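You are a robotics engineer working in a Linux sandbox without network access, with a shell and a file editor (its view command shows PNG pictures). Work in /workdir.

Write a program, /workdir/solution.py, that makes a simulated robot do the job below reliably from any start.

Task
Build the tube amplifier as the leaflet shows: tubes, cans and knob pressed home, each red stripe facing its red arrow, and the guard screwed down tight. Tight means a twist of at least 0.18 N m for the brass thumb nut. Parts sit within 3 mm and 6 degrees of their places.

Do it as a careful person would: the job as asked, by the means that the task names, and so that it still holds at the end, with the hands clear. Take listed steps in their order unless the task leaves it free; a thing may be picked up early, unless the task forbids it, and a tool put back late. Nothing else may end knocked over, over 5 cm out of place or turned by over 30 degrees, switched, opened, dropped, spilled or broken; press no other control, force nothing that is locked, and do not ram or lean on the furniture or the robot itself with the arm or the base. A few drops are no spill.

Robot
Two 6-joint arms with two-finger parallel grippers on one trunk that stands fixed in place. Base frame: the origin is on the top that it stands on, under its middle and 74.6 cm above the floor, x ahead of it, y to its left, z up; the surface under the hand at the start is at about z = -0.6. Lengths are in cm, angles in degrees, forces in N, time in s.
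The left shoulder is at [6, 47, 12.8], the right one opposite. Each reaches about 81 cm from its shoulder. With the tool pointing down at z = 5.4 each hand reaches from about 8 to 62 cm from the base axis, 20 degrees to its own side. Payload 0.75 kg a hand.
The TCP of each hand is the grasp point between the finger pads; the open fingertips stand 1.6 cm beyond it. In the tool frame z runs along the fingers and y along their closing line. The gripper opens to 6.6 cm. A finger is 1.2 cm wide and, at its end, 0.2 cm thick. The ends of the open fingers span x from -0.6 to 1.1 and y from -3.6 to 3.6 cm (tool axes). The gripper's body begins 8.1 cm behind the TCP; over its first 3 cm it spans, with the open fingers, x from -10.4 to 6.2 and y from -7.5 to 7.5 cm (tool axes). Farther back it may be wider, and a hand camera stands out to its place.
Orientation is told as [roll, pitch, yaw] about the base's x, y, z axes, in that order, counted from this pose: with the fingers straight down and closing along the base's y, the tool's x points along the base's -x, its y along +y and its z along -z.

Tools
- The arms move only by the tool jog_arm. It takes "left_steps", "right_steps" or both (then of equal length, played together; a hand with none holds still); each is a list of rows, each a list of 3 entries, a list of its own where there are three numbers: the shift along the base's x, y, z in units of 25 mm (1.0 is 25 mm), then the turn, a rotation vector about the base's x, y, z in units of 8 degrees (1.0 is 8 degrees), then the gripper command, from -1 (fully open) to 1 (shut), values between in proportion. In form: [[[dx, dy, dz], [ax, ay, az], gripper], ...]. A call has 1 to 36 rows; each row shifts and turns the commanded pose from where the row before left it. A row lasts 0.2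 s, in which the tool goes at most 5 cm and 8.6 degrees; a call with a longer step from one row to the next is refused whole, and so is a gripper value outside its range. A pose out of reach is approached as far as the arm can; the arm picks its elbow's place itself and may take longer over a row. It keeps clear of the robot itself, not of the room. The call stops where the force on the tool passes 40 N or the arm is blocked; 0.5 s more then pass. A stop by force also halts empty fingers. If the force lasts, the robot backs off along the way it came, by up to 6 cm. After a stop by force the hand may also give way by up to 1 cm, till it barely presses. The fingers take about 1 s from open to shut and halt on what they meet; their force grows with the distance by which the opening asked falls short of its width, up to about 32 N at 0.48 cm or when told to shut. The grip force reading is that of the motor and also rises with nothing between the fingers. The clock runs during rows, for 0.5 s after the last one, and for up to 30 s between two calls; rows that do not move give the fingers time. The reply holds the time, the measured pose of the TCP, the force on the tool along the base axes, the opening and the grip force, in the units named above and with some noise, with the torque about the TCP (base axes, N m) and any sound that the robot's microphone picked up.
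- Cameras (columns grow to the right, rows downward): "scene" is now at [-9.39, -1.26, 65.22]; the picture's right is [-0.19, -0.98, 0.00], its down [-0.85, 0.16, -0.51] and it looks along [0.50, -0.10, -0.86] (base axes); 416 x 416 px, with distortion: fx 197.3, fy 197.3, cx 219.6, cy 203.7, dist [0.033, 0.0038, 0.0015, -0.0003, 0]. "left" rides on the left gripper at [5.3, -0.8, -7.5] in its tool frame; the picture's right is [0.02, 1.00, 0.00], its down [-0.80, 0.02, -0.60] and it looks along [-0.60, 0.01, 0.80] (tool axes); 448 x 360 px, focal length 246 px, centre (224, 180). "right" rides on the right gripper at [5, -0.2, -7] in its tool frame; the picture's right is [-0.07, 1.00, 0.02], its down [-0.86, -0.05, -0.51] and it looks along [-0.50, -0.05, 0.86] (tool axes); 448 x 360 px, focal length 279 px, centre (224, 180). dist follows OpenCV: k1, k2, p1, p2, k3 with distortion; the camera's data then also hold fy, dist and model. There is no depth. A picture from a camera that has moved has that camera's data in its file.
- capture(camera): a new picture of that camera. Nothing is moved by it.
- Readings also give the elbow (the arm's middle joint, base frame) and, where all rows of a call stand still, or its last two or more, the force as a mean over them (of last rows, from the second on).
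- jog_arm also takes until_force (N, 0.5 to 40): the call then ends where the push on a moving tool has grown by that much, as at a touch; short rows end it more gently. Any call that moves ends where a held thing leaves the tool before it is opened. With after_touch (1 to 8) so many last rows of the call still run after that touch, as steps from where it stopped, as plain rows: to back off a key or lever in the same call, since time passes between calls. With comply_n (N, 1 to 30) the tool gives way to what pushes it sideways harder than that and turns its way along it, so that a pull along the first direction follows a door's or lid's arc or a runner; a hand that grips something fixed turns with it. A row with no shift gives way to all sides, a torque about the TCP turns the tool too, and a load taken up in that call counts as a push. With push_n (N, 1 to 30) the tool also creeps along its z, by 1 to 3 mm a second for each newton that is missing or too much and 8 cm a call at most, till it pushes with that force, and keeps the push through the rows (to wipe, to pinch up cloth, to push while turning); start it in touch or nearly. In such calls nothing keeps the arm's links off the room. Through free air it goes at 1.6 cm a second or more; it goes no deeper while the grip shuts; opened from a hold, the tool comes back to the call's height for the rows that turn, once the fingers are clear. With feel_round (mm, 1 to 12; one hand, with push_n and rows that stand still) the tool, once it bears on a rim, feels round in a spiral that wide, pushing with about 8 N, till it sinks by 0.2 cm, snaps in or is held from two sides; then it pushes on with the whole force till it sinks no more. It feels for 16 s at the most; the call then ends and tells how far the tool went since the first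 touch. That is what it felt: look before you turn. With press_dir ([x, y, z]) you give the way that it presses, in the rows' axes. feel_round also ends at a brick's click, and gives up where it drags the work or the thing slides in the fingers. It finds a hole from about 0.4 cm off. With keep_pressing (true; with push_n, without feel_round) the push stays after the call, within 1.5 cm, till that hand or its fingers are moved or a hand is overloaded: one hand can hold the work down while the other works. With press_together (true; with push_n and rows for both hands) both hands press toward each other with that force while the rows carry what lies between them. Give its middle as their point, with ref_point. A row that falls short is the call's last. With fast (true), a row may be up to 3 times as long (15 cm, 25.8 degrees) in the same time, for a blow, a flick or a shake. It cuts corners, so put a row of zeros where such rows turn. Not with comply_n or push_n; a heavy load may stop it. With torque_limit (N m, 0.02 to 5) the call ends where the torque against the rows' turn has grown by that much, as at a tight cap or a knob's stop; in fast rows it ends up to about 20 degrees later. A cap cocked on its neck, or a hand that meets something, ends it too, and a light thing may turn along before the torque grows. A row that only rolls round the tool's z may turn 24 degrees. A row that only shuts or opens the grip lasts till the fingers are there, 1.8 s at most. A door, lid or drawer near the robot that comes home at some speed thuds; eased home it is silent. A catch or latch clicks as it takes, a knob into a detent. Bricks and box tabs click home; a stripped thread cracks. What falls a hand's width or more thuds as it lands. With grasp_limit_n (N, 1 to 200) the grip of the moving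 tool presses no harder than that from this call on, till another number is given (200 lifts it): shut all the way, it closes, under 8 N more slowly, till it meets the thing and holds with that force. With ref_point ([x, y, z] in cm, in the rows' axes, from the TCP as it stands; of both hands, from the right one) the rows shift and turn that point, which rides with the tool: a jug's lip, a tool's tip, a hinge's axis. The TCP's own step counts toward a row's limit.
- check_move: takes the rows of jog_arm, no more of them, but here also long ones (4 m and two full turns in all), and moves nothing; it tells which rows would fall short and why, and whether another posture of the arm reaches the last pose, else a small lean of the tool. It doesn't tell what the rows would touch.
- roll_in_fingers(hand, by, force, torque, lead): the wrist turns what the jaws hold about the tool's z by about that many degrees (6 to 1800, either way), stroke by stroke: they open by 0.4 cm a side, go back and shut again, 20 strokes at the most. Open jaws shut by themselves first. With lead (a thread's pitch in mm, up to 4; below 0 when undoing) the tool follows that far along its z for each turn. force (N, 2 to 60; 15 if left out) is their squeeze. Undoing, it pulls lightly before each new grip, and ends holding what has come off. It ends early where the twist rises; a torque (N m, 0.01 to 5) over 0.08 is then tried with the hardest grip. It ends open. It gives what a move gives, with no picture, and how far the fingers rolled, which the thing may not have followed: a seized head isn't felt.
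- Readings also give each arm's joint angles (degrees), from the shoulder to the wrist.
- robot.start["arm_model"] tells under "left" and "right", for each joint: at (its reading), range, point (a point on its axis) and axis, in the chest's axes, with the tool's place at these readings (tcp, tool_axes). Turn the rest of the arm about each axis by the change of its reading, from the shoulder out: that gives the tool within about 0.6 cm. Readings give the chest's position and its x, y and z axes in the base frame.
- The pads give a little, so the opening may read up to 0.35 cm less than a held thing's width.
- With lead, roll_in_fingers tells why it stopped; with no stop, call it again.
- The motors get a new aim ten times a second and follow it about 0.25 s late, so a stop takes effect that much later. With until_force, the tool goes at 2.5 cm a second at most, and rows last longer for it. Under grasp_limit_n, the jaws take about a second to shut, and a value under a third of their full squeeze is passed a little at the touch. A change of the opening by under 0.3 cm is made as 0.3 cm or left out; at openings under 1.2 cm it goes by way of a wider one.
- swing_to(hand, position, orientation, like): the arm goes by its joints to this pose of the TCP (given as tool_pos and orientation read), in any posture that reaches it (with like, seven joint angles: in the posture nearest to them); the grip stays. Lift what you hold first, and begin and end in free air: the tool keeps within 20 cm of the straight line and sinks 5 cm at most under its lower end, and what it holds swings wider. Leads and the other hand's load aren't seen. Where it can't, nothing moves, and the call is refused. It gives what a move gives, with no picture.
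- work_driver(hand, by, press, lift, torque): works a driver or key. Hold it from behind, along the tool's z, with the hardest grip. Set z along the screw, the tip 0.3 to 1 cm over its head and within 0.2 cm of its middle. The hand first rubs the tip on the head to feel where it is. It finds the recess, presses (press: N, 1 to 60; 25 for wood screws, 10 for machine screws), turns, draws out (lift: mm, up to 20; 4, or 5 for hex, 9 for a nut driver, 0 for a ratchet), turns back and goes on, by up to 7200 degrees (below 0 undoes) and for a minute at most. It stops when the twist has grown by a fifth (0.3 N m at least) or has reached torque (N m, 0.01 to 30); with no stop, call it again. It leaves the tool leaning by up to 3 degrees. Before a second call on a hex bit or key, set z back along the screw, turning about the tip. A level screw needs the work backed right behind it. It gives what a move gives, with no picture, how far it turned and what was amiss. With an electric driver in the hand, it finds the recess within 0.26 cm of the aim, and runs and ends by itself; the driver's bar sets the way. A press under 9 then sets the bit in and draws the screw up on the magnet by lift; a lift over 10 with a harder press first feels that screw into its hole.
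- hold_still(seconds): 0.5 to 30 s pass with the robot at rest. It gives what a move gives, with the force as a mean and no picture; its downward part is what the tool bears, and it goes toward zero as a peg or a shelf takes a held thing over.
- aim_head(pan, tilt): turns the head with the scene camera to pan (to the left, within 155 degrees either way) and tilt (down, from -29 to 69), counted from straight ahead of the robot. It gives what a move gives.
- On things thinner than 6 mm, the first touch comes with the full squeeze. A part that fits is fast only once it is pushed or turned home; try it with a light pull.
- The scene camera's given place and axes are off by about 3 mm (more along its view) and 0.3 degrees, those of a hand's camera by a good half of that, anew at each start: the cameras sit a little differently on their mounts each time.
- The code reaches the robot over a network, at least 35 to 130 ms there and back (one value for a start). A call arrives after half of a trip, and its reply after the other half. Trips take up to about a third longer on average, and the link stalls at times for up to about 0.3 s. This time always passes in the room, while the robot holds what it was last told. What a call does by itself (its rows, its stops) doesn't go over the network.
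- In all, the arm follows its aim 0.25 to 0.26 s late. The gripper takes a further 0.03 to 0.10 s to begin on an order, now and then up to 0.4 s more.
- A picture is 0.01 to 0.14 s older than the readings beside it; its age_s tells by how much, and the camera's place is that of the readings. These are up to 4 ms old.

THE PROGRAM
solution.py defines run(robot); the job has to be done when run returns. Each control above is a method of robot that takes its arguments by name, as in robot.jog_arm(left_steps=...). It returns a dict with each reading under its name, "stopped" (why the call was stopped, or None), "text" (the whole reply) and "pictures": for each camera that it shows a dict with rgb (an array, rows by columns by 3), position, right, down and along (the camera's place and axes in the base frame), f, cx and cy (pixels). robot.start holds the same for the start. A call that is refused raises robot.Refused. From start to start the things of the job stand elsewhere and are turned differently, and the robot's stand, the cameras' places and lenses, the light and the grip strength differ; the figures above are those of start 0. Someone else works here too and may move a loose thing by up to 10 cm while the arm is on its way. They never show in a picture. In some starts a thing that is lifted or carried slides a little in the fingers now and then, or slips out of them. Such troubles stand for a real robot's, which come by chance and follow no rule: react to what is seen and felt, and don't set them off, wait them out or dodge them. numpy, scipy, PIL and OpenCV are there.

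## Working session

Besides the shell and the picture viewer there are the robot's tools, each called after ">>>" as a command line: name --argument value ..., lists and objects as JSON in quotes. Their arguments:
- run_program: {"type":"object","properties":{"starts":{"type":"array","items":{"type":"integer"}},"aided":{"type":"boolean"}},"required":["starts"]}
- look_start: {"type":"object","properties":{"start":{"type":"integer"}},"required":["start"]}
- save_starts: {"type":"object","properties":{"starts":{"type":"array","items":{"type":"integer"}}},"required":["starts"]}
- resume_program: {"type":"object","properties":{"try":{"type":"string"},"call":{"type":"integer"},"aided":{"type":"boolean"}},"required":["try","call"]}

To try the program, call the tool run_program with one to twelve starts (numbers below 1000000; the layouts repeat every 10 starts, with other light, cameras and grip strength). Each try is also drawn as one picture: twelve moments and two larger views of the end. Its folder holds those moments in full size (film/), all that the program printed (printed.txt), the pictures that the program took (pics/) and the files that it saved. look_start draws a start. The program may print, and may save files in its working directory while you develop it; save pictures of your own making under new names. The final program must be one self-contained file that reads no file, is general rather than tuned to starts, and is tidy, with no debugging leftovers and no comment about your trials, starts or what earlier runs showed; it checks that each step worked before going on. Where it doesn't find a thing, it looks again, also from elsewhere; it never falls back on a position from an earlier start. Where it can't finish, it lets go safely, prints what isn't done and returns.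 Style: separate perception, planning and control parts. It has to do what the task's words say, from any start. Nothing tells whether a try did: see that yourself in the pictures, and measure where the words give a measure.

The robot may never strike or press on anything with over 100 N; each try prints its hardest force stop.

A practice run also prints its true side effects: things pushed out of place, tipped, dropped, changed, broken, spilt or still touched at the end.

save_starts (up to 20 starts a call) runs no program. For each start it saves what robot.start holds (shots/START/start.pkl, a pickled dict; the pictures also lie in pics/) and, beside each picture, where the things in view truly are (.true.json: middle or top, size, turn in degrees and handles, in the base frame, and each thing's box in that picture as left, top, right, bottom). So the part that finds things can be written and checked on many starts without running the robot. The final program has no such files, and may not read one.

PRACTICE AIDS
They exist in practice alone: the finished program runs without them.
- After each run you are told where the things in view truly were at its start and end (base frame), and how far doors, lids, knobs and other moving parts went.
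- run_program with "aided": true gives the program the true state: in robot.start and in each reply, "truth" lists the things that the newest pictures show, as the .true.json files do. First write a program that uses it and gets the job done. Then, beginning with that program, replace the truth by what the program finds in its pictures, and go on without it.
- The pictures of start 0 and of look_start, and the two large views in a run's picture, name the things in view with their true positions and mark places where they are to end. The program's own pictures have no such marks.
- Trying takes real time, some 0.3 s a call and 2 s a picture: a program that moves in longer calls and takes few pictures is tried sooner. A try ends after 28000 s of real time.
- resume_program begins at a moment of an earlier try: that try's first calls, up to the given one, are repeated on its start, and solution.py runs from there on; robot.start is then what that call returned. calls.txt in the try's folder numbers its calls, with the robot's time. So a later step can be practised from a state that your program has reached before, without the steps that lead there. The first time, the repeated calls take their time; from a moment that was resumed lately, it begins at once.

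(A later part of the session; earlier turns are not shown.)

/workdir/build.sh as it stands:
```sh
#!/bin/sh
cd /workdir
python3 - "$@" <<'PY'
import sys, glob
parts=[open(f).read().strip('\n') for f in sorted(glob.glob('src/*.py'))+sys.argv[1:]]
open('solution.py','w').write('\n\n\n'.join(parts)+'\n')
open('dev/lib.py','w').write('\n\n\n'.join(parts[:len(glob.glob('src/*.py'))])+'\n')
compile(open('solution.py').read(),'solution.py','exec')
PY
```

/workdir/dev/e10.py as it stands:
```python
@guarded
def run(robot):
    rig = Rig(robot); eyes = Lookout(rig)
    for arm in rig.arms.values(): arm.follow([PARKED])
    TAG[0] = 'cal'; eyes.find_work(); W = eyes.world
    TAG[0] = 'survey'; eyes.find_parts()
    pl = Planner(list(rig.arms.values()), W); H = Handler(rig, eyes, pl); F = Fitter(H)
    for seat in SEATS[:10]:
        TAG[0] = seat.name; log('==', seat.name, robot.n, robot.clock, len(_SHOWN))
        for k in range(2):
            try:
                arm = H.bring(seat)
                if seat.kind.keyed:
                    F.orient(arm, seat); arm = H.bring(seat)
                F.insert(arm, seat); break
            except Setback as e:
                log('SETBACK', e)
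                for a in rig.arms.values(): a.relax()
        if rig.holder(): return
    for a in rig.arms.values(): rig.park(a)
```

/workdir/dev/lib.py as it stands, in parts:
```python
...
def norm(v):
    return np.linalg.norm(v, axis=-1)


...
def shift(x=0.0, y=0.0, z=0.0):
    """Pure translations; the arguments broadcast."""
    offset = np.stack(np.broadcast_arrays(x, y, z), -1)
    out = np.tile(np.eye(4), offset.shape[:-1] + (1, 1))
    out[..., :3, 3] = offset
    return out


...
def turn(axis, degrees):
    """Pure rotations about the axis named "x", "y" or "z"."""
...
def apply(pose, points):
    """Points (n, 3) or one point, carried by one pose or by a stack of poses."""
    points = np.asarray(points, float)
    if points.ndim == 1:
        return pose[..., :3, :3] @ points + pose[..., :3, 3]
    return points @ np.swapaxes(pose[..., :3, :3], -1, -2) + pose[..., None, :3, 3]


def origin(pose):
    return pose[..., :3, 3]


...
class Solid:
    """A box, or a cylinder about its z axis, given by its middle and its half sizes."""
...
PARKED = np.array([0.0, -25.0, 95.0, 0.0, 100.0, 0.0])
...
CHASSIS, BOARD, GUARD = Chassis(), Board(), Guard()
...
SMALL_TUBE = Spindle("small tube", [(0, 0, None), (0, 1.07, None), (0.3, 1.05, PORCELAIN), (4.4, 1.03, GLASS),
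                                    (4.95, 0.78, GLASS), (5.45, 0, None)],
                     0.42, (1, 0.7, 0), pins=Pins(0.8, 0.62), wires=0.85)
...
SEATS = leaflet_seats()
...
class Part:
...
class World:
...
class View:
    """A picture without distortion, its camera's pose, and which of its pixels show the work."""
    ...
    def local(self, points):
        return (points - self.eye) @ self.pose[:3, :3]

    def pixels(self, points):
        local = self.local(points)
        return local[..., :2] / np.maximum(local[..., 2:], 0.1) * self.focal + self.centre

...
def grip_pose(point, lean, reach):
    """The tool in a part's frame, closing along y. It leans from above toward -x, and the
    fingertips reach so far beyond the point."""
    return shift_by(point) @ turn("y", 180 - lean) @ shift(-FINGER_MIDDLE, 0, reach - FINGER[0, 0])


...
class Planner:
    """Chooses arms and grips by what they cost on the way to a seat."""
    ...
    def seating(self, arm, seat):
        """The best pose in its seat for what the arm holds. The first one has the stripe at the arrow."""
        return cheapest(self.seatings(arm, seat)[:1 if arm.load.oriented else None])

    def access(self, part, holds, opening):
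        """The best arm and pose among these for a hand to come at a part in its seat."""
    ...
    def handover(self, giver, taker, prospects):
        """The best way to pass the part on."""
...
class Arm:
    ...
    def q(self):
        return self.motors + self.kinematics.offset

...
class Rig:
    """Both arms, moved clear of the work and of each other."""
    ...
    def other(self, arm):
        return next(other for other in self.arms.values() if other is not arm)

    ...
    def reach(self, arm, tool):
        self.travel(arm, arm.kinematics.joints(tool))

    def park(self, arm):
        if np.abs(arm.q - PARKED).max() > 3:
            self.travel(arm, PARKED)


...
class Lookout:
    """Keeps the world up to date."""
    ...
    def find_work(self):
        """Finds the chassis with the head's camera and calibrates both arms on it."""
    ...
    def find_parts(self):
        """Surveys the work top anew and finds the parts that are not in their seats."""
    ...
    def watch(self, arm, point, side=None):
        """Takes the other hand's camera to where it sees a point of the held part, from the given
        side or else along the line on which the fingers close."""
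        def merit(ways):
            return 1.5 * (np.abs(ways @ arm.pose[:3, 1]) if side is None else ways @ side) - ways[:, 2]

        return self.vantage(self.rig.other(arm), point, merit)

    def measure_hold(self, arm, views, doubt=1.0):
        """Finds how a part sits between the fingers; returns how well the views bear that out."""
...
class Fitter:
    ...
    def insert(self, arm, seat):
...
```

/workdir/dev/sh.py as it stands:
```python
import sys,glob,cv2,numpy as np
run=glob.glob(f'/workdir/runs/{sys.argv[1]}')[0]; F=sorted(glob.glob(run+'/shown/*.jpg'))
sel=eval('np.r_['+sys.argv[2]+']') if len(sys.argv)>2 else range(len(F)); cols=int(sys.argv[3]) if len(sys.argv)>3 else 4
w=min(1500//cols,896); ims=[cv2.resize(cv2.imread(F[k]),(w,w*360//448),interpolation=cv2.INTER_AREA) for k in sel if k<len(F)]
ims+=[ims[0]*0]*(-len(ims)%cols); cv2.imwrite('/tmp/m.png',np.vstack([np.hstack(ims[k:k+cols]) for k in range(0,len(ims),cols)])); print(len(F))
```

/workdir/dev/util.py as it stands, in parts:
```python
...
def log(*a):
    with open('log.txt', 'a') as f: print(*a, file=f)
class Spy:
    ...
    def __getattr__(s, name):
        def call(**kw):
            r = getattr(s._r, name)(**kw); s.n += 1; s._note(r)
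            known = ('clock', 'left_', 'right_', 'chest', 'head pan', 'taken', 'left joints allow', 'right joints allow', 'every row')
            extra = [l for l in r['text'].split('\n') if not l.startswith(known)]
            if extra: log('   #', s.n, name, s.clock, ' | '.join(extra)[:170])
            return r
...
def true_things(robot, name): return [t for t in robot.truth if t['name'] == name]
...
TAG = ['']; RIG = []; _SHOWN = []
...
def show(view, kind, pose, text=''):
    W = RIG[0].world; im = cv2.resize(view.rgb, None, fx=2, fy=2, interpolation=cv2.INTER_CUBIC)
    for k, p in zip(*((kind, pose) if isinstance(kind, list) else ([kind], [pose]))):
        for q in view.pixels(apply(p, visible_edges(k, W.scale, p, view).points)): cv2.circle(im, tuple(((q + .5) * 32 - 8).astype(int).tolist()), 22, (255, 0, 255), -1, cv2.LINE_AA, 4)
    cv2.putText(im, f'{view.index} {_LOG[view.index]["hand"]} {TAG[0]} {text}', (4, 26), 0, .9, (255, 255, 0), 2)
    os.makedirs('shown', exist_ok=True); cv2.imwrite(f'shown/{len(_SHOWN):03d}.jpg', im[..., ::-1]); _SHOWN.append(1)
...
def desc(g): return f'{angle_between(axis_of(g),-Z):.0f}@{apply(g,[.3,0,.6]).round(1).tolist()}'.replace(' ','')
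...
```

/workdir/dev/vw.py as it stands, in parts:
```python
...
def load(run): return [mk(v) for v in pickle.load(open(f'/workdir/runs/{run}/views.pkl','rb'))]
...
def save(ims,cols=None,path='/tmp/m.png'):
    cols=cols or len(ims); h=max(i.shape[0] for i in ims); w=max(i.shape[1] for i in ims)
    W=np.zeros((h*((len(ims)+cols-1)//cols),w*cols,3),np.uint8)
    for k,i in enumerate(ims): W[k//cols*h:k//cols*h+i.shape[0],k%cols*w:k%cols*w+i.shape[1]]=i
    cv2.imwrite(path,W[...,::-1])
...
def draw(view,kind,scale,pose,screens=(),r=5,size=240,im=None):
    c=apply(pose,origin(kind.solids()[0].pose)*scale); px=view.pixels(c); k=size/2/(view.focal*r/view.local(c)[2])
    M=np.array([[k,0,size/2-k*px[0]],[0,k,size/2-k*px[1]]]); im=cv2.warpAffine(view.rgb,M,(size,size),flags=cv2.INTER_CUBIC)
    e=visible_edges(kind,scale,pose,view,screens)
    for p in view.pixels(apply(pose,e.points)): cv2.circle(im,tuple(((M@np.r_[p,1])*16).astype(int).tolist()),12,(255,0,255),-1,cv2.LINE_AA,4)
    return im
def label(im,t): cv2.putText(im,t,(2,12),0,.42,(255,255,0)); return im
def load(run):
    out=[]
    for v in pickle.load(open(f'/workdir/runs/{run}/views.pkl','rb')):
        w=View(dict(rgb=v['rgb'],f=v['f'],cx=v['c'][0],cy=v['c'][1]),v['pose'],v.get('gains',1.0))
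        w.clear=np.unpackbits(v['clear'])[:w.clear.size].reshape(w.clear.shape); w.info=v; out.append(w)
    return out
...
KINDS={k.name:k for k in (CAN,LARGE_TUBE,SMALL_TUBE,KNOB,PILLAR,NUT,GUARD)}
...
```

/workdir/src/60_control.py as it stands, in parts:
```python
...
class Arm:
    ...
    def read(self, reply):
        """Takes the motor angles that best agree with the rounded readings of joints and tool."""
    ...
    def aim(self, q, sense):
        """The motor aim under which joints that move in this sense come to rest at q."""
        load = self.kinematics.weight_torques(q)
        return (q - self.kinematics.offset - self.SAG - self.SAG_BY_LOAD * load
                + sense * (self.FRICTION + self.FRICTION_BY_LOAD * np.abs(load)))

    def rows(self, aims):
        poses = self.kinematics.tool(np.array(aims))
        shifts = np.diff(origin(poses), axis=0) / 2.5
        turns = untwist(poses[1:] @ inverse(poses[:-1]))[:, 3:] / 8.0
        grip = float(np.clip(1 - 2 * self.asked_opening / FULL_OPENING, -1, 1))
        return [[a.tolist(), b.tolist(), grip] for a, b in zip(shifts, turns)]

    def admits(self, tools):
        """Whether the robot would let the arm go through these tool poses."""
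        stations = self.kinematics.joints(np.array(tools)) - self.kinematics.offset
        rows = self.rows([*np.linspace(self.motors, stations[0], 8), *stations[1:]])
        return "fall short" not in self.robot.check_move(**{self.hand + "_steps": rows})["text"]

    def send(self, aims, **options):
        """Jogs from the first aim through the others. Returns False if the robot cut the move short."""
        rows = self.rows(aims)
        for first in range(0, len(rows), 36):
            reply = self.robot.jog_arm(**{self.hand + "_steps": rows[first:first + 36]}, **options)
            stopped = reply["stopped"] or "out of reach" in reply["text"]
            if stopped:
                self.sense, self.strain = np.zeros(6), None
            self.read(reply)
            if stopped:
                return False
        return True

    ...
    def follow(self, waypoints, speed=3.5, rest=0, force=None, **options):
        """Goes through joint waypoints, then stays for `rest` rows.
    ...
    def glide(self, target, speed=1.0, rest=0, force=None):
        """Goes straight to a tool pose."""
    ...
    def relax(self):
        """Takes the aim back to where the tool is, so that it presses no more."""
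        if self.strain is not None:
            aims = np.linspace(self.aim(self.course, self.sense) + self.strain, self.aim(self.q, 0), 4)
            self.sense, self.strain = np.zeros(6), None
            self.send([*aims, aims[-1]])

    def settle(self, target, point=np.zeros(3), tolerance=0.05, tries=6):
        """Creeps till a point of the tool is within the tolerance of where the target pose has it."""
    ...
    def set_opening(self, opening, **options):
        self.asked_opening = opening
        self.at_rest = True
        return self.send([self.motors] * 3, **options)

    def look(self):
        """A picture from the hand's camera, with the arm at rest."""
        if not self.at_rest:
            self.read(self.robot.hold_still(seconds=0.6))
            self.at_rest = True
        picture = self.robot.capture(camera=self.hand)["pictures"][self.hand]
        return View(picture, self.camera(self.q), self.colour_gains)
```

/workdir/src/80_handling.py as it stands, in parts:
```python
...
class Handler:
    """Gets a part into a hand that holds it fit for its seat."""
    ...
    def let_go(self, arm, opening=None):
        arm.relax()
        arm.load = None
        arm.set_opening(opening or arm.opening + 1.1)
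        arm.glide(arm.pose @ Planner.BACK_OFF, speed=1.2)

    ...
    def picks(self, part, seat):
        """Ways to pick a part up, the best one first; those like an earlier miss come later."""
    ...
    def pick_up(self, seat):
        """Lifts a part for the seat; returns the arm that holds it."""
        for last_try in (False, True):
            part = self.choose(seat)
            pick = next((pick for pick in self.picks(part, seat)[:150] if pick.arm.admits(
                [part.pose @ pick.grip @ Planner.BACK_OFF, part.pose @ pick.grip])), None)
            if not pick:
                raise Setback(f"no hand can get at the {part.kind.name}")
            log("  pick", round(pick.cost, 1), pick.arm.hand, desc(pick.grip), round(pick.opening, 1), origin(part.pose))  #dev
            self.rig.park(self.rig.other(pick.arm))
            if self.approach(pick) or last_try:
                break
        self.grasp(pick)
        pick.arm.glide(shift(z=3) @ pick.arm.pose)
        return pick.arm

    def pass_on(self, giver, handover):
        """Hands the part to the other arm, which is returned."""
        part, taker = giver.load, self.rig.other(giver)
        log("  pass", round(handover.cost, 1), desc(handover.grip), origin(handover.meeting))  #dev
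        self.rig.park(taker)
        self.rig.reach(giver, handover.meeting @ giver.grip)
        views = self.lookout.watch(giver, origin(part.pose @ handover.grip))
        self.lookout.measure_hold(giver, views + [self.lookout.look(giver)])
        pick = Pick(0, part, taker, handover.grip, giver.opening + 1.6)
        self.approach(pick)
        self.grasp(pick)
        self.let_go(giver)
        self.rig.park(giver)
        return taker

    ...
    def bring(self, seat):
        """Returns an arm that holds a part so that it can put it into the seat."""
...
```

```bash
cd /workdir; cat runs/013*/log.txt | cut -c1-330 | sed 's/  */ /g' | head -150
```

```text
found [('pil', [46, -38, 0], 1.05), ('kno', [19, 3, -1], 1.01), ('thu', [18, -15, -1], 0.99), ('can', [23, -9, 2], 0.95), ('gua', [27, -34, 2], 0.93), ('thu', [35, -40, 0], 0.87), ('lar', [52, 13, 2], 0.75), ('lar', [47, 30, 2], 0.59), ('can', [45, 21, 2], 0.51), ('sma', [21, 6, 1], 0.46), ('sma', [17, -7, 0], 0.39), ('pil', [34
== can C1 62 156.6 0
 confirm 0.64 [-0.03 -0.06 0.08] 1
 pick 4.2 left 90@[0.1,-0.0,1.0] 4.5 [44.58 20.73 1.64]
 take: off [-0.04 0. 0.03 0. -0.01 -0.02] 1.31
 at [-0.21 0.01 -0.11 -0.05 -0.28 0.02]
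 shut 2.26 32.0
 seating cost inf
 pass 4.7 24@[0.0,0.0,3.9] [37.77 14.07 6.47]
 hold [-0.01 -0.03 0.13 -0.02 0.19 -0.01] 0.49 0.51 2
 take: off [-0.02 -0.05 -0. 0.32 -0.06 -0.73] 0.18
 at [-0.09 -0.09 -0.02 -0.01 0.06 -0.1 ]
 shut 2.32 31.9
 seating cost 2.1
 chassis [ 0.11 -0.05 -0.01] 0.55 82
 hold [-0.1 -0. -0.09 -0.3 -1.35 0.13] 0.51 0.51 2
 chassis [ 0.13 -0.02 0. ] 0.57 74
 hold [ 0.07 -0.02 -0.02 -0.07 -0.63 0.03] 0.27 0.28 2
 hover [-0.04 -0. 1.14 -0.11 0.43 -0.27]
 press 0 [-0.08 0.06 0.73] [15.7, 15.2, 6.6] 
 press 5 [-0.09 -0.03 0.63] [9.4, 12.2, 6.1] 
 press 10 [-0.16 -0.22 0.55] [2.5, 3.0, 6.7] 
 press 15 [-0.24 -0.52 0.41] [-9.6, -7.6, 8.3] 
 press 20 [-0.26 -0.77 0.2 ] [5.4, 9.5, 19.5] 
 chassis [ 0.16 0.03 -0.1 ] 0.77 78
 hold [ 0.07 -0.03 -0.19 0.26 -12.31 -0.11] 0.16 0.27 2
 down [-0.02 -0.38 0.36 8.85 -3.5 1. ]
== can C2 119 287.9 13
 confirm 0.62 [ 0.01 0.07 -0.23] 1
 # 124 check_move 295.8 left hand would fall short: row 6, 7, 8 (row 6: the arm would meet the other arm; short by 2.1 cm and 5.0 degrees; no clear posture reaches the last pose from here)
 # 125 check_move 295.8 left hand would fall short: row 7, 8 (row 7: the arm would meet the other arm; short by 6.2 cm and 2.0 degrees; no clear posture reaches the last pose from here)
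 # 126 check_move 295.8 left hand would fall short: row 7, 8 (row 7: the arm would meet the other arm; short by 11.9 cm and 27.0 degrees; no clear posture reaches the last pose from here; it doe
 # 127 check_move 295.8 left hand would fall short: row 7, 8 (row 7: the arm would meet the other arm; short by 8.2 cm and 19.0 degrees; no clear posture reaches the last pose from here)
 # 128 check_move 295.8 left hand would fall short: row 7, 8 (row 7: the arm would meet the other arm; short by 8.2 cm and 19.0 degrees; no clear posture reaches the last pose from here)
 # 129 check_move 295.8 left hand would fall short: row 7, 8 (row 7: the arm would meet the other arm; short by 11.6 cm and 7.0 degrees; no clear posture reaches the last pose from here; it does
 # 130 check_move 295.8 left hand would fall short: row 6, 7, 8 (row 6: the arm would meet the other arm; short by 2.1 cm and 5.0 degrees; no clear posture reaches the last pose from here)
 # 131 check_move 295.8 left hand would fall short: row 7, 8 (row 7: the arm would meet the other arm; short by 6.2 cm and 2.0 degrees; no clear posture reaches the last pose from here)
 # 132 check_move 295.8 left hand would fall short: row 7, 8 (row 7: the arm would meet the other arm; short by 10.3 cm and 24.0 degrees; no clear posture reaches the last pose from here)
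 # 133 check_move 295.8 left hand would fall short: row 7, 8 (row 7: the arm would meet the other arm; short by 10.7 cm and 6.0 degrees; no clear posture reaches the last pose from here; it does
 # 134 check_move 295.8 left hand would fall short: row 7, 8 (row 7: the arm would meet the other arm; short by 11.9 cm and 27.0 degrees; no clear posture reaches the last pose from here; it doe
 # 135 check_move 295.8 left hand would fall short: row 7, 8 (row 7: the arm would meet the other arm; short by 8.2 cm and 19.0 degrees; no clear posture reaches the last pose from here)
 # 136 check_move 295.8 left hand would fall short: row 7, 8 (row 7: the arm would meet the other arm; short by 8.2 cm and 19.0 degrees; no clear posture reaches the last pose from here)
 # 137 check_move 295.8 left hand would fall short: row 7, 8 (row 7: the arm would meet the other arm; short by 11.6 cm and 7.0 degrees; no clear posture reaches the last pose from here; it does
 # 138 check_move 295.8 left hand would fall short: row 7, 8 (row 7: the arm would meet the other arm; short by 10.3 cm and 24.0 degrees; no clear posture reaches the last pose from here)
 # 139 check_move 295.8 left hand would fall short: row 7, 8 (row 7: the arm would meet the other arm; short by 6.1 cm and 14.0 degrees; no clear posture reaches the last pose from here; it does
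 # 140 check_move 295.8 left hand would fall short: row 7, 8 (row 7: the arm would meet the other arm; short by 1.1 cm and 0.0 degrees; no clear posture reaches the last pose from here; it does 
 # 141 check_move 295.8 left hand would fall short: row 7, 8 (row 7: the arm would meet the other arm; short by 10.7 cm and 6.0 degrees; no clear posture reaches the last pose from here; it does
 # 142 check_move 295.8 left hand would fall short: row 7, 8 (row 7: the arm would meet the other arm; short by 7.4 cm and 17.0 degrees; no clear posture reaches the last pose from here; it does
 # 143 check_move 295.8 left hand would fall short: row 7, 8 (row 7: the arm would meet the other arm; short by 6.5 cm and 2.0 degrees; no clear posture reaches the last pose from here)
 # 144 check_move 295.8 left hand would fall short: row 6, 7, 8 (row 6: the arm would meet the other arm; short by 2.1 cm and 5.0 degrees; no clear posture reaches the last pose from here)
 # 145 check_move 295.8 left hand would fall short: row 7, 8 (row 7: the arm would meet the other arm; short by 6.2 cm and 2.0 degrees; no clear posture reaches the last pose from here)
 # 146 check_move 295.8 left hand would fall short: row 7, 8 (row 7: the arm would meet the other arm; short by 8.0 cm and 18.0 degrees; no clear posture reaches the last pose from here)
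 # 147 check_move 295.8 left hand would fall short: row 7, 8 (row 7: the arm would meet the other arm; short by 1.1 cm and 0.0 degrees; no clear posture reaches the last pose from here; it does 
 # 148 check_move 295.8 left hand would fall short: row 7, 8 (row 7: the arm would meet the other arm; short by 6.1 cm and 14.0 degrees; no clear posture reaches the last pose from here; it does
 # 149 check_move 295.8 left hand would fall short: row 7, 8 (row 7: the arm would meet the other arm; short by 7.4 cm and 17.0 degrees; no clear posture reaches the last pose from here; it does
 # 150 check_move 295.8 left hand would fall short: row 7, 8 (row 7: the arm would meet the other arm; short by 11.9 cm and 27.0 degrees; no clear posture reaches the last pose from here; it doe
 # 151 check_move 295.8 left hand would fall short: row 7, 8 (row 7: the arm would meet the other arm; short by 8.2 cm and 19.0 degrees; no clear posture reaches the last pose from here)
 pick 4.8 right 90@[-0.1,0.0,3.9] 4.5 [23.25 -8.63 1.34]
 take: off [-0.04 -0.02 0.02 0.03 0.04 -0.07] 1.04
 at [ 0.08 -0.07 -0.14 0.29 0.14 -0.06]
 shut 2.32 31.8
 seating cost inf
 pass 5.1 90@[-0.1,0.0,1.0] [25.97 14.14 12.08]
 hold [-0.02 -0.05 0.05 -0. -1.81 0.36] 0.28 0.26 2
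 take: off [ 0.04 -0.01 0.02 -0.01 0.01 0.03] 0.07
 at [ 0.05 -0.07 -0.12 -0.16 -0.2 -0.05]
 shut 2.33 31.6
 seating cost inf
 pass 2.9 0@[0.0,0.0,3.9] [18.33 16.86 5.98]
 hold [ 0.14 -0.05 0.08 -0.01 0.58 0.32] 0.16 0.24 2
 take: off [-0.16 -0.08 -0.06 -0.12 0.11 0.22] 0.74
 at [ 0.04 -0.15 -0.07 0.2 0.23 0.23]
 shut 2.32 31.9
 seating cost 0.3
 chassis [-0.05 -0.04 0.19] 0.5 272
 hold [ 0.17 -0.07 -0.23 0.22 0.89 0.01] 0.52 0.36 2
 chassis [-0.03 -0.03 0.2 ] 0.46 244
 hold [-0.04 -0.01 0.05 0.1 0.28 -0. ] 0.51 0.41 2
 hover [-0.01 -0.01 1.13 0.26 -0.09 -0.04]
 press 0 [0.01 0.01 0.45] [6.5, 5.4, 8.9] 
 press 5 [-0. 0.01 0.3 ] [8.7, 7.3, 17.2] 
 press 10 [-0. 0.01 0.31] [6.6, 4.9, 15.6] 
 press 15 [-0.16 -0.1 -0.05] [2.4, 3.0, 17.0] 
 # 208 jog_arm 417.6 heard: snap
 press 20 [-0.16 -0.11 -0.14] [6.6, 5.2, 23.0] snap
 chassis [-0.03 -0.02 0.18] 0.42 225
 hold [-0.05 -0.03 0.03 -0.23 -1.35 -0.01] 0.35 0.37 2
 down [-0.06 -0.03 -0.18 1.35 -0.82 -0.12]
== large tube V2 216 429.4 29
 confirm 0.67 [ 0.06 -0.04 0.18] 4
 stripe 0.0 []
 stripe 0.08 []
 pick 2.4 left 90@[0.1,-0.0,1.0] 5.1 [47.26 30.17 2.04]
 take: off [-0.02 -0. 0.01 0.07 -0.22 -0.17] 1.03
 at [-0.2 0.19 0.05 -0.25 -0.39 -0.47]
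 shut 3.01 31.9
 seating cost inf
 pass 2.9 0@[0.0,0.0,6.0] [18.99 20.15 6.93]
 hold [-0.24 -0.04 0.29 -0.03 0.93 -0.64] 0.96 0.96 2
 take: off [ 0.05 0.03 0.02 0.26 -0.01 -0.43] 0.08
 at [ 0.02 0.12 0.16 0.08 -0.04 0.16]
 shut 2.71 32.7
 seating cost 0.3
 chassis [-0.14 -0.06 -0. ] 0.59 242
 hold [ 0.06 -0.05 -0.39 0.67 -1.78 -0. ] 0.07 0.0 2
 stripe 0.49 [[57.8 0.2]]
 stripe 0.04 [[57.8 0.2]]
 chassis [-0.17 -0.06 0.18] 0.42 340
 hold [ 0.1 -0.05 0.06 0.53 -0.94 0.01] 0.21 0.01 2
 stripe 0.49 [[-2.5 0.9]]
 stripe 0.05 [[-2.5 0.9]]
 seating cost 0.4
 chassis [-0.17 -0. 0.73] 0.71 185
 hold [-0.23 0.07 0.04 -0.59 1.43 -0. ] 0.32 0.29 2
 stripe 0.01 []
 stripe 0.03 []
 chassis [0.01 0. 0.04] 0.69 173
 hold [-0.04 0.02 -0.08 -0.2 0.4 -0.01] 0.41 0.31 2
 stripe 0.01 []
 stripe 0.04 []
 hover [ 0.06 0.15 1.15 0.41 -0.13 0.11]
 press 0 [-0.04 0.02 0.19] [13.5, 17.3, 3.2] 
 press 5 [-0.13 -0. 0.15] [14.7, 16.2, 6.4] 
 press 10 [-0.14 -0.02 0.12] [14.5, 17.0, 8.7] 
 press 15 [-0.14 -0.03 0.11] [13.1, 16.1, 12.2] 
 # 275 jog_arm 570.5 heard: snap
 press 20 [-0.21 0.2 0. ] [2.6, 4.6, 3.8] snap
 chassis [0.01 0.01 0.05] 0.71 147
 hold [ 0.07 0.02 -0.07 -0.45 1.05 -0.01] 0.27 0.23 2
 stripe 0.01 []
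 stripe 0.04 []
 down [-0.04 0.26 0.06 -0.06 -0.96 0.74]
== large tube V3 283 584.2 46
 confirm 0.37 [-0.18 0.14 0.45] 5
 stripe 0.0 []
 stripe 0.4 [[101.4 0.7]]
 pick 2.5 left 90@[-0.0,-0.1,1.0] 5.1 [51.7 12.73 2.08]
 take: off [ 0.13 -0.06 0.09 0.07 0.11 -0.19] 1.16
 at [ 0. -0.06 -0.05 -0.12 0.22 0.14]
 shut 3.01 32.3
 seating cost inf
 pass 2.9 0@[0.0,0.0,6.0] [16.39 5.23 11.36]
 hold [0.48 0.01 0.06 0.01 2.2 0.05] 0.15 0.19 2
 take: off [-0.05 0.1 -0.02 -0.1 0.05 0.19] 0.07
 at [ 0.08 -0.02 -0.2 0.01 -0.17 0.2 ]
 shut 2.74 31.8
 seating cost 0.3
 chassis [ 0.04 -0.06 -0.71] 0.42 258
 hold [-0.36 -0.06 -0.58 0.66 3.97 0.03] 0.2 0.12 2
 stripe 0.48 [[-1. 1.]]
```

```bash
cd /workdir && ls -l --time-style=full-iso runs/013_start5/shown | sed -n '2p;$p'; ls -l --time-style=full-iso solution.py runs/013_start5/*.* | awk '{print $7,$9}'; grep -v check_move runs/013*/log.txt | cut -c1-200 | sed 's/  */ /g' | tail -n +123 | grep -v "stripe 0.0" | tail -62; python3 dev/sh.py '013*' 0:13,22:29 5
```

```text
-rw-r--r-- 1 agent agent 138617 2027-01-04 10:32:07.885838540 +0000 000.jpg
-rw-r--r-- 1 agent agent 119523 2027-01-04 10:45:17.218267852 +0000 084.jpg
00:00:00.000000000 runs/013_start5/calls.txt
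00:00:00.000000000 runs/013_start5/film.png
10:45:30.109274440 runs/013_start5/log.txt
10:45:30.109274440 runs/013_start5/printed.txt
10:29:15.583646620 runs/013_start5/solution.py
10:45:30.129274441 runs/013_start5/views.pkl
10:28:41.962563664 solution.py
 hold [ 0.07 0.02 -0. -0.08 0.43 0.01] 0.0 0.0 2
 hover [-0.08 0.01 1.03 0.46 0.23 -0.09]
 press 0 [-0.02 -0.01 1.04] [12.2, -15.7, 12.0] 
 press 5 [-0.02 0.02 1.04] [12.4, -17.1, 15.1] 
 press 10 [-0.04 0.09 1.03] [5.9, -8.1, 14.1] 
 press 15 [-0.05 0.14 1.03] [0.8, -4.4, 16.1] 
 press 20 [-0.09 0.28 0.98] [-6.9, 6.4, 16.4] 
 chassis [ 0.01 -0.01 -0.65] 0.37 133
 hold [ 0.1 -0.01 -0.07 0.05 -0.01 -0.03] 0.0 0.0 2
 down [-0.11 0.3 1.03 0.13 -0.87 -0.12]
 chassis [ 0.01 -0.02 -0.8 ] 0.4 124
 hold [ 0.45 -0.09 -0.79 0.53 -3.18 -0.17] 0.03 0.24 2
 # 439 jog_arm 881.7 left hand out of reach, approached as far as the arm can: row 1 (row 1: the arm is stretched; short by 0.6 cm and 1.0 degrees)
 hover [ 0.09 -0.13 1.68 -0.54 -0.28 -0.11]
 press 0 [0.41 0.31 1.22] [6.8, -12.8, 25.5] 
 press 5 [0.41 0.33 0.93] [8.4, -18.4, 28.1] 
 press 10 [0.41 0.36 0.77] [5.1, -12.5, 28.4] 
 press 15 [0.42 0.45 0.25] [-16.5, 15.6, 19.7] 
 press 20 [0.47 0.65 0.01] [-17.7, 18.1, 22.5] 
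 chassis [-0.03 0.01 -0.69] 0.4 129
 hold [-0.03 -0.01 -0.03 -0.79 -4.56 -0.77] 0.0 0.01 2
 down [ 0.76 0.44 0.35 -3.01 -2.93 1. ]
SETBACK the left arm could not go straight to its goal
Traceback (most recent call last):
 File "solution.py", line 2338, in run
 try: f(Spy(robot))
 ~^^^^^^^^^^^^
 File "solution.py", line 2355, in run
 arm = H.bring(seat)
 File "solution.py", line 2180, in bring
 arm = self.rig.holder() or self.pick_up(seat)
 ~~~~~~~~~~~~^^^^^^
 File "solution.py", line 2141, in pick_up
 part = self.choose(seat)
 File "solution.py", line 2123, in choose
 if part and self.lookout.confirm(part):
 ~~~~~~~~~~~~~~~~~~~~^^^^^^
 File "solution.py", line 1981, in confirm
 views = self.views_round(landmarks(part.kind, scale, part.pose)[0], 2, distances, (10, 25, 35, 45))
 File "solution.py", line 1974, in views_round
 views += self.vantage(arm, target, novelty, distances, slants)
 ~~~~~~~~~~~~^^^^^^^^^^^^^^^^^^^^^^^^^^^^^^^^^^^^^^^^^
 File "solution.py", line 1960, in vantage
 self.rig.travel(arm, posture)
 ~~~~~~~~~~~~~~~^^^^^^^^^^^^^^
 File "solution.py", line 1811, in travel
 if arm.follow(way, rest=3) and np.abs(arm.q - goal).max() < 3:
 ~~~~~~~~~~^^^^^^^^^^^^^
 File "solution.py", line 1727, in follow
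 return self.send(aims + aims[-1:] * rest, **options)
 ~~~~~~~~~^^^^^^^^^^^^^^^^^^^^^^^^^^^^^^^^^^^^
 File "solution.py", line 1688, in send
 reply = self.robot.jog_arm(**{self.hand + "_steps": rows[first:first + 36]}, **options)
 File "solution.py", line 2309, in call
 r = getattr(s._r, name)(**kw); s.n += 1; s._note(r)
Refused: row 11 steps farther than a row can; nothing moved

85
```

View /tmp/m.png

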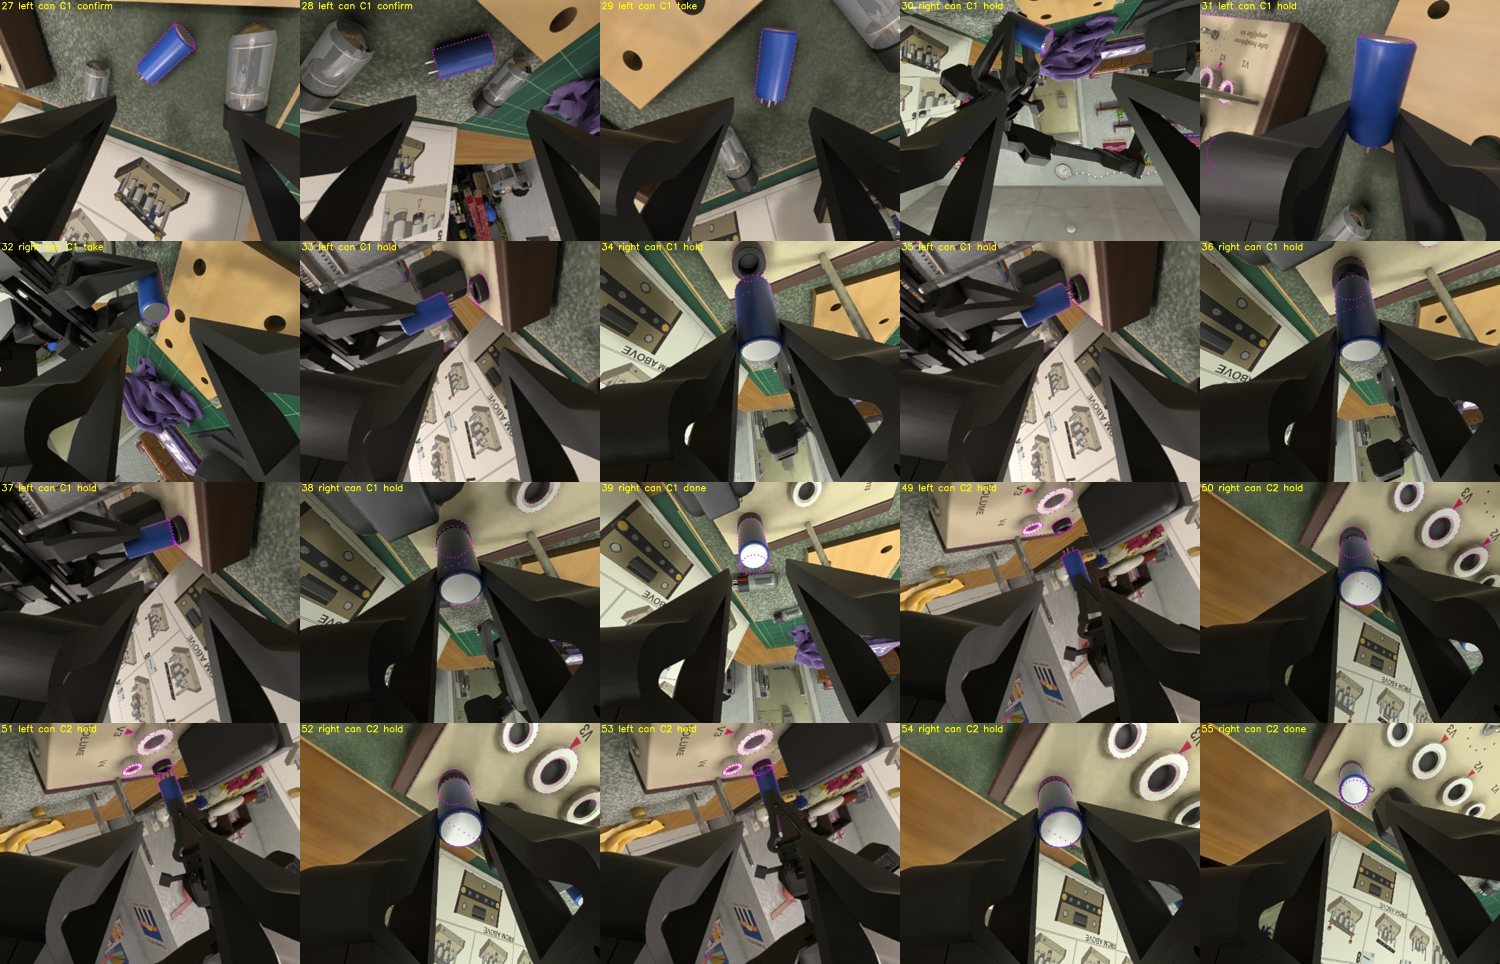

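```bash
cd /workdir && grep -v check_move runs/013*/log.txt | cut -c1-200 | sed 's/  */ /g' | grep -v "stripe 0.0" | grep -v chassis | sed -n '/== small tube V1/,/press 20/p'; python3 dev/sh.py '013*' 35,36,37,41,42,52,69,71,72,73,74,77 4
```

```text
== small tube V1 337 717.6 61
 confirm 0.94 [-0.03 0.05 -0.02] 3
 pick 3.2 right 90@[-0.3,0.0,1.0] 4.1 [16.71 -6.97 0.26]
 take: off [-0.01 0. -0. -0.01 0.08 0.02] 1.23
 at [ 0.05 0.03 -0.07 0.01 -0.22 -0.2 ]
 shut 1.94 31.9
 seating cost inf
 pass 3.5 12@[0.0,0.0,3.5] [23.41 13.27 7.1 ]
 hold [-0.95 0.05 1.13 -0.01 -4.27 0.19] 0.11 0.21 2
 take: off [ 0.01 -0.03 0. 0.13 -0.05 -0.25] 0.0
 at [-0.19 -0.11 0.08 0.15 0.3 0.14]
 shut 1.94 32.2
 seating cost 1.9
 hold [-0.63 0.01 -0.25 -0.1 -4.51 0.02] 0.0 0.02 2
 hold [-0.12 0.01 -0.15 -0. -0.4 -0.01] 0.0 0.0 2
 hover [ 0. -0. 1.22 0.06 0.01 0.38]
 press 0 [-0.02 0. 1.23] [13.0, -16.8, 9.5] 
 press 5 [-0.01 0.01 1.22] [13.7, -16.4, 14.1] 
 press 10 [-0.02 0.02 1.22] [13.8, -18.2, 16.3] 
 press 15 [-0.08 0.19 1.2 ] [-3.8, 6.2, 11.3] 
 press 20 [-0.09 0.22 1.19] [3.5, -6.2, 18.7] 
85
```

View /tmp/m.png

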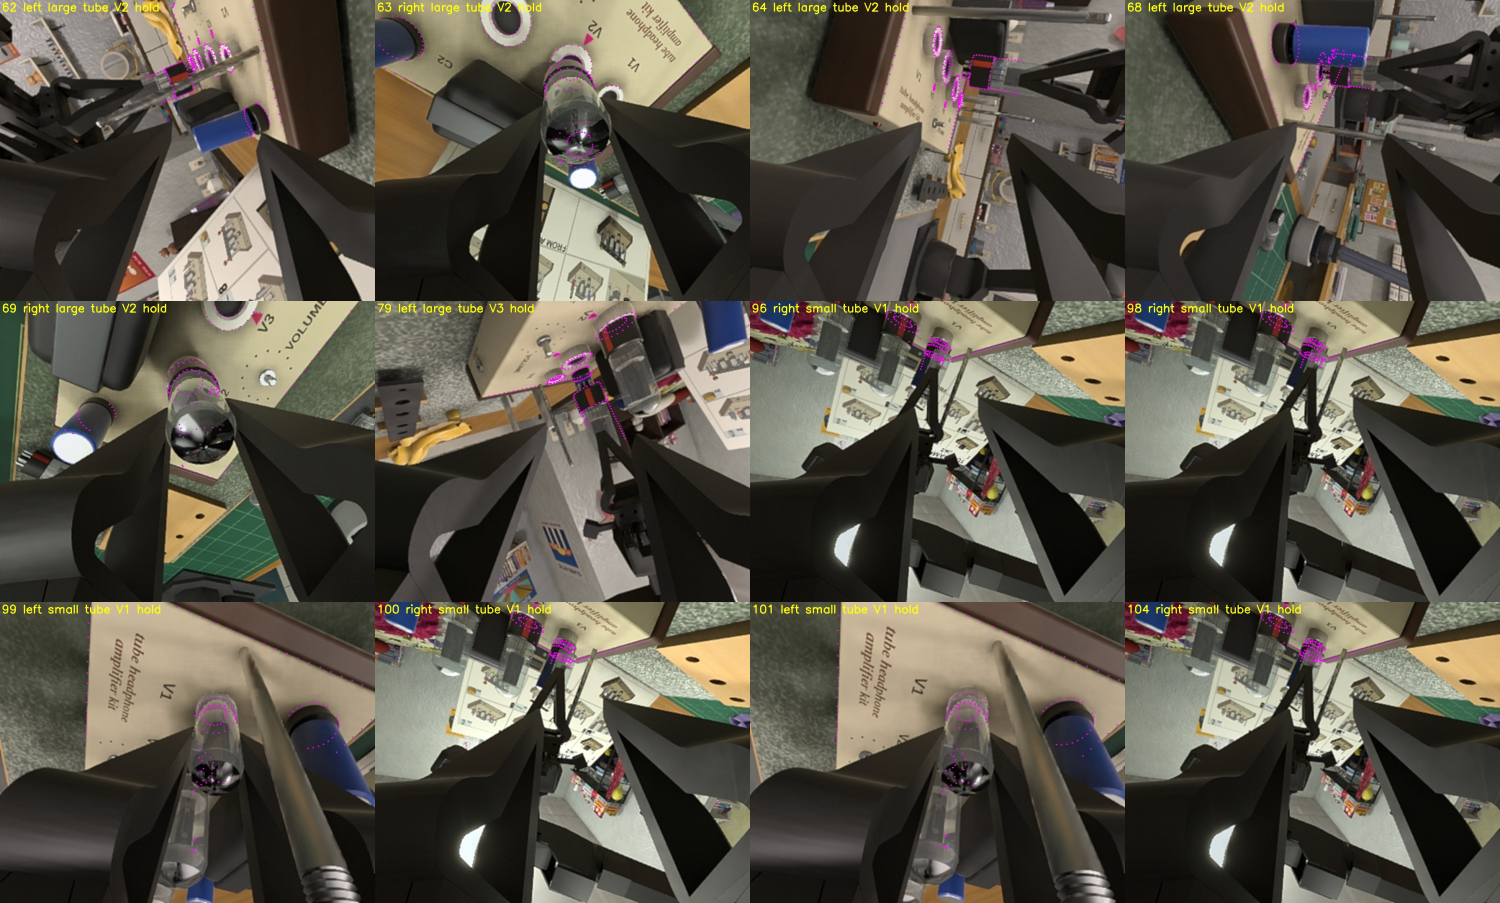

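```bash
cd /workdir/dev && cat >> vw.py <<'E'
def world_of(v):
    I=v.info; W=World(I['scale'],I['chassis'],I['board'],[Part(KINDS[p[0]],p[1],p[2]) for p in I['parts']])
    v.screens=[Solid(*s) for s in I['screens']]
    held=[q for p,q in zip(I['parts'],W.parts) if p[3] or p[4]]
    return W,(held[0] if held else None)
class Lazy:
    def __init__(s,run):
        import glob; s.D=pickle.load(open(glob.glob(f'/workdir/runs/{run}')[0]+'/views.pkl','rb'))
    def __len__(s): return len(s.D)
    def __getitem__(s,k):
        v=s.D[k]; w=View(dict(rgb=v['rgb'],f=v['f'],cx=v['c'][0],cy=v['c'][1]),v['pose'],v.get('gains',1.0))
        w.clear=np.unpackbits(v['clear'])[:w.clear.size].reshape(w.clear.shape); w.info=v; w.index=k; return w
def crop(view,c,r=5,size=360,img=None):
    px=view.pixels(c); k=size/2/(view.focal*r/view.local(c)[2]); M=np.array([[k,0,size/2-k*px[0]],[0,k,size/2-k*px[1]]])
    return cv2.warpAffine(view.rgb if img is None else img,M,(size,size),flags=cv2.INTER_CUBIC)
import lib
lib.log=lambda *a:None; lib.show=lambda *a:None
E
python3 - <<'E'
from vw import *
V=Lazy('013*'); ims=[]
for k in (90,91,92,93,94,95,96,97):
    v=V[k]; W,p=world_of(v)
    p=p or [q for q in W.parts if q.kind is SMALL_TUBE][1]
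    ims.append(label(draw(v,p.kind,W.scale,p.pose,r=4.5,size=375),str(k)))
save(ims,4)
E
```

```text
(no output)
```

View /tmp/m.png

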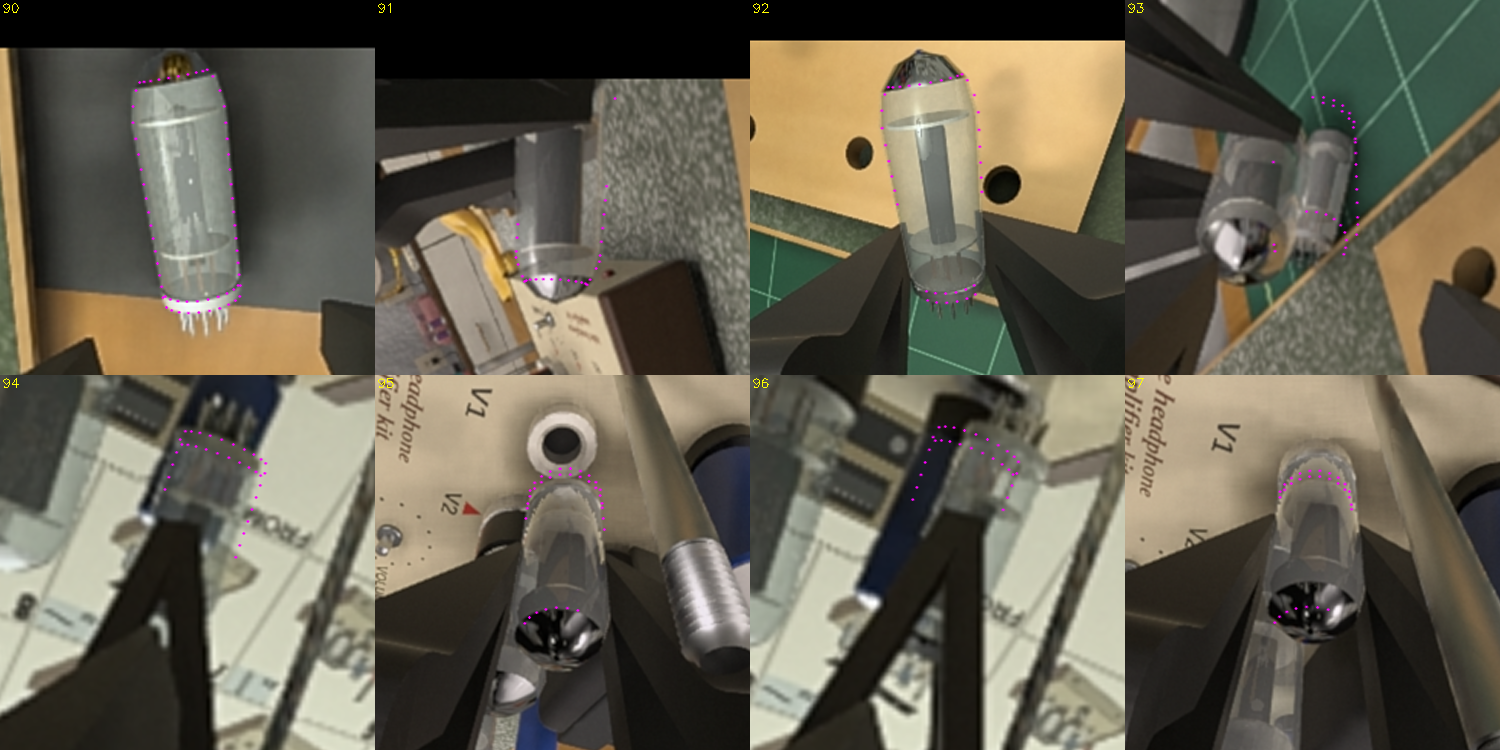

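```bash
cd /workdir && python3 - <<'E'
import sys; sys.path.insert(0,'/workdir/dev'); from ed import *
sub('src/60_control.py','''        rows = self.rows(aims)
''','''        rows = []
        for step, spin, grip in self.rows(aims):
            pieces = int(max(norm(step) / 1.9, norm(spin) / 1.03)) + 1
            rows += [[np.divide(step, pieces).tolist(), np.divide(spin, pieces).tolist(), grip]] * pieces
''')
sub('src/80_handling.py','''            pick = next((pick for pick in self.picks(part, seat)[:150] if pick.arm.admits(
                [part.pose @ pick.grip @ Planner.BACK_OFF, part.pose @ pick.grip])), None)
            if not pick:
''','''            for pick in self.picks(part, seat)[:150]:
                self.rig.park(self.rig.other(pick.arm))
                if pick.arm.admits([part.pose @ pick.grip @ Planner.BACK_OFF, part.pose @ pick.grip]):
                    break
            else:
''','''            self.rig.park(self.rig.other(pick.arm))
            if self.approach''','''            if self.approach''',
'''        views = self.lookout.watch(giver, origin(part.pose @ handover.grip))
        self.lookout.measure_hold(giver, views + [self.lookout.look(giver)])
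''','')
sub('dev/util.py',"if extra: log(","if extra and name != 'check_move': log(","[:170])","[:260])")
open('dev/e11.py','w').write('''@guarded
def run(robot):
    rig = Rig(robot); eyes = Lookout(rig)
    for arm in rig.arms.values(): arm.follow([PARKED])
    TAG[0] = 'cal'; eyes.find_work(); W = eyes.world
    TAG[0] = 'survey'; eyes.find_parts()
    pl = Planner(list(rig.arms.values()), W); H = Handler(rig, eyes, pl); F = Fitter(H)
    seat = SEATS[4]; TAG[0] = seat.name
    arm = H.bring(seat); part = arm.load; goal = pl.seating(arm, seat).pose; h = arm.hand
    def T():
        t = min(true_things(robot, 'small vacuum tube'), key=lambda t: norm(t['centre'] - origin(goal))); return t['centre'], t['foot_top_z'][0], t['tilt']
    def tip(): return apply(part.pose, -.77 * Z) - apply(goal, -.77 * Z)
    def L(*a): log(*a, tip(), arm.reply[h + '_force'], T())
    still = lambda n, g=1: {h + '_steps': [[[0, 0, 0], [0, 0, 0], g]] * n}
    rig.reach(arm, shift(z=2.6) @ goal @ arm.grip); v = eyes.look(arm); show(v, [part.kind, CHASSIS], [part.pose, W.chassis]); log('goal', origin(goal), arm.q)
    for dx, dy in [(0, 0), (.15, 0), (.3, 0), (.45, 0), (-.15, 0), (-.3, 0), (0, .15), (0, .3), (0, -.15), (0, -.3)]:
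        F.aim(arm, seat, shift(dx, dy) @ goal)
        arm.glide(shift(z=-1.3) @ arm.pose, speed=.15, rest=3, force=0); L('peck', dx, dy)
        arm.relax(); arm.glide(shift(z=1.2 - tip()[2]) @ arm.pose, speed=.4, rest=3)
    F.aim(arm, seat, shift(.3, .15, -.2) @ goal); L('before')
    arm.read(robot.jog_arm(**still(8), push_n=4, press_dir=[0, 0, -1])); L('push4')
    arm.read(robot.hold_still(seconds=1)); L('still')
    arm.read(robot.jog_arm(**still(10), push_n=8, feel_round=5, press_dir=[0, 0, -1])); L('feel', robot.clock)
    arm.read(robot.hold_still(seconds=1)); L('still'); show(eyes.look(arm), part.kind, goal)
    H.let_go(arm); part.pose = goal; part.seat = seat; L('released'); show(eyes.look(arm), part.kind, goal)
    holds = np.concatenate([turn('z', np.arange(0, 360, 15)) @ grip_pose(W.scale * 5.3 * Z, lean, 0) for lean in (-24, -12, 0, 12, 24)])
    p = pl.access(part, holds, 0.9); log(p.cost, desc(p.grip), p.arm.hand); rig.park(rig.other(p.arm)); arm = p.arm; h = arm.hand
    arm.set_opening(0.8); tool = goal @ p.grip
    rig.reach(arm, shift(z=2) @ tool); arm.glide(shift(z=1) @ tool, speed=.4, rest=3); arm.settle(shift(z=1) @ tool); show(eyes.look(arm), part.kind, goal)
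    for f in (4, 10, 18, 28):
        arm.read(robot.jog_arm(**still(10, 1 - 1.6 / 6.6), push_n=f, press_dir=[0, 0, -1])); log('top', f, origin(arm.pose - tool), arm.reply[h + '_force'], arm.opening, T())
    arm.read(robot.hold_still(seconds=1)); log('still', origin(arm.pose - tool), arm.reply[h + '_force'], list(arm.reply)[-6:]); show(eyes.look(arm), part.kind, goal)
''')
E
./build.sh dev/util.py dev/e11.py; cat > dev/lg.sh <<'E'
#!/bin/sh
sed 's/  */ /g; s/\[ /[/g; s/ \]/]/g; s/\([^0-9]\)0\.\([0-9]\)/\1.\2/g' /workdir/runs/$1/log.txt | cut -c1-${2:-260}
E
chmod +x dev/lg.sh
```

```text
(no output)
```

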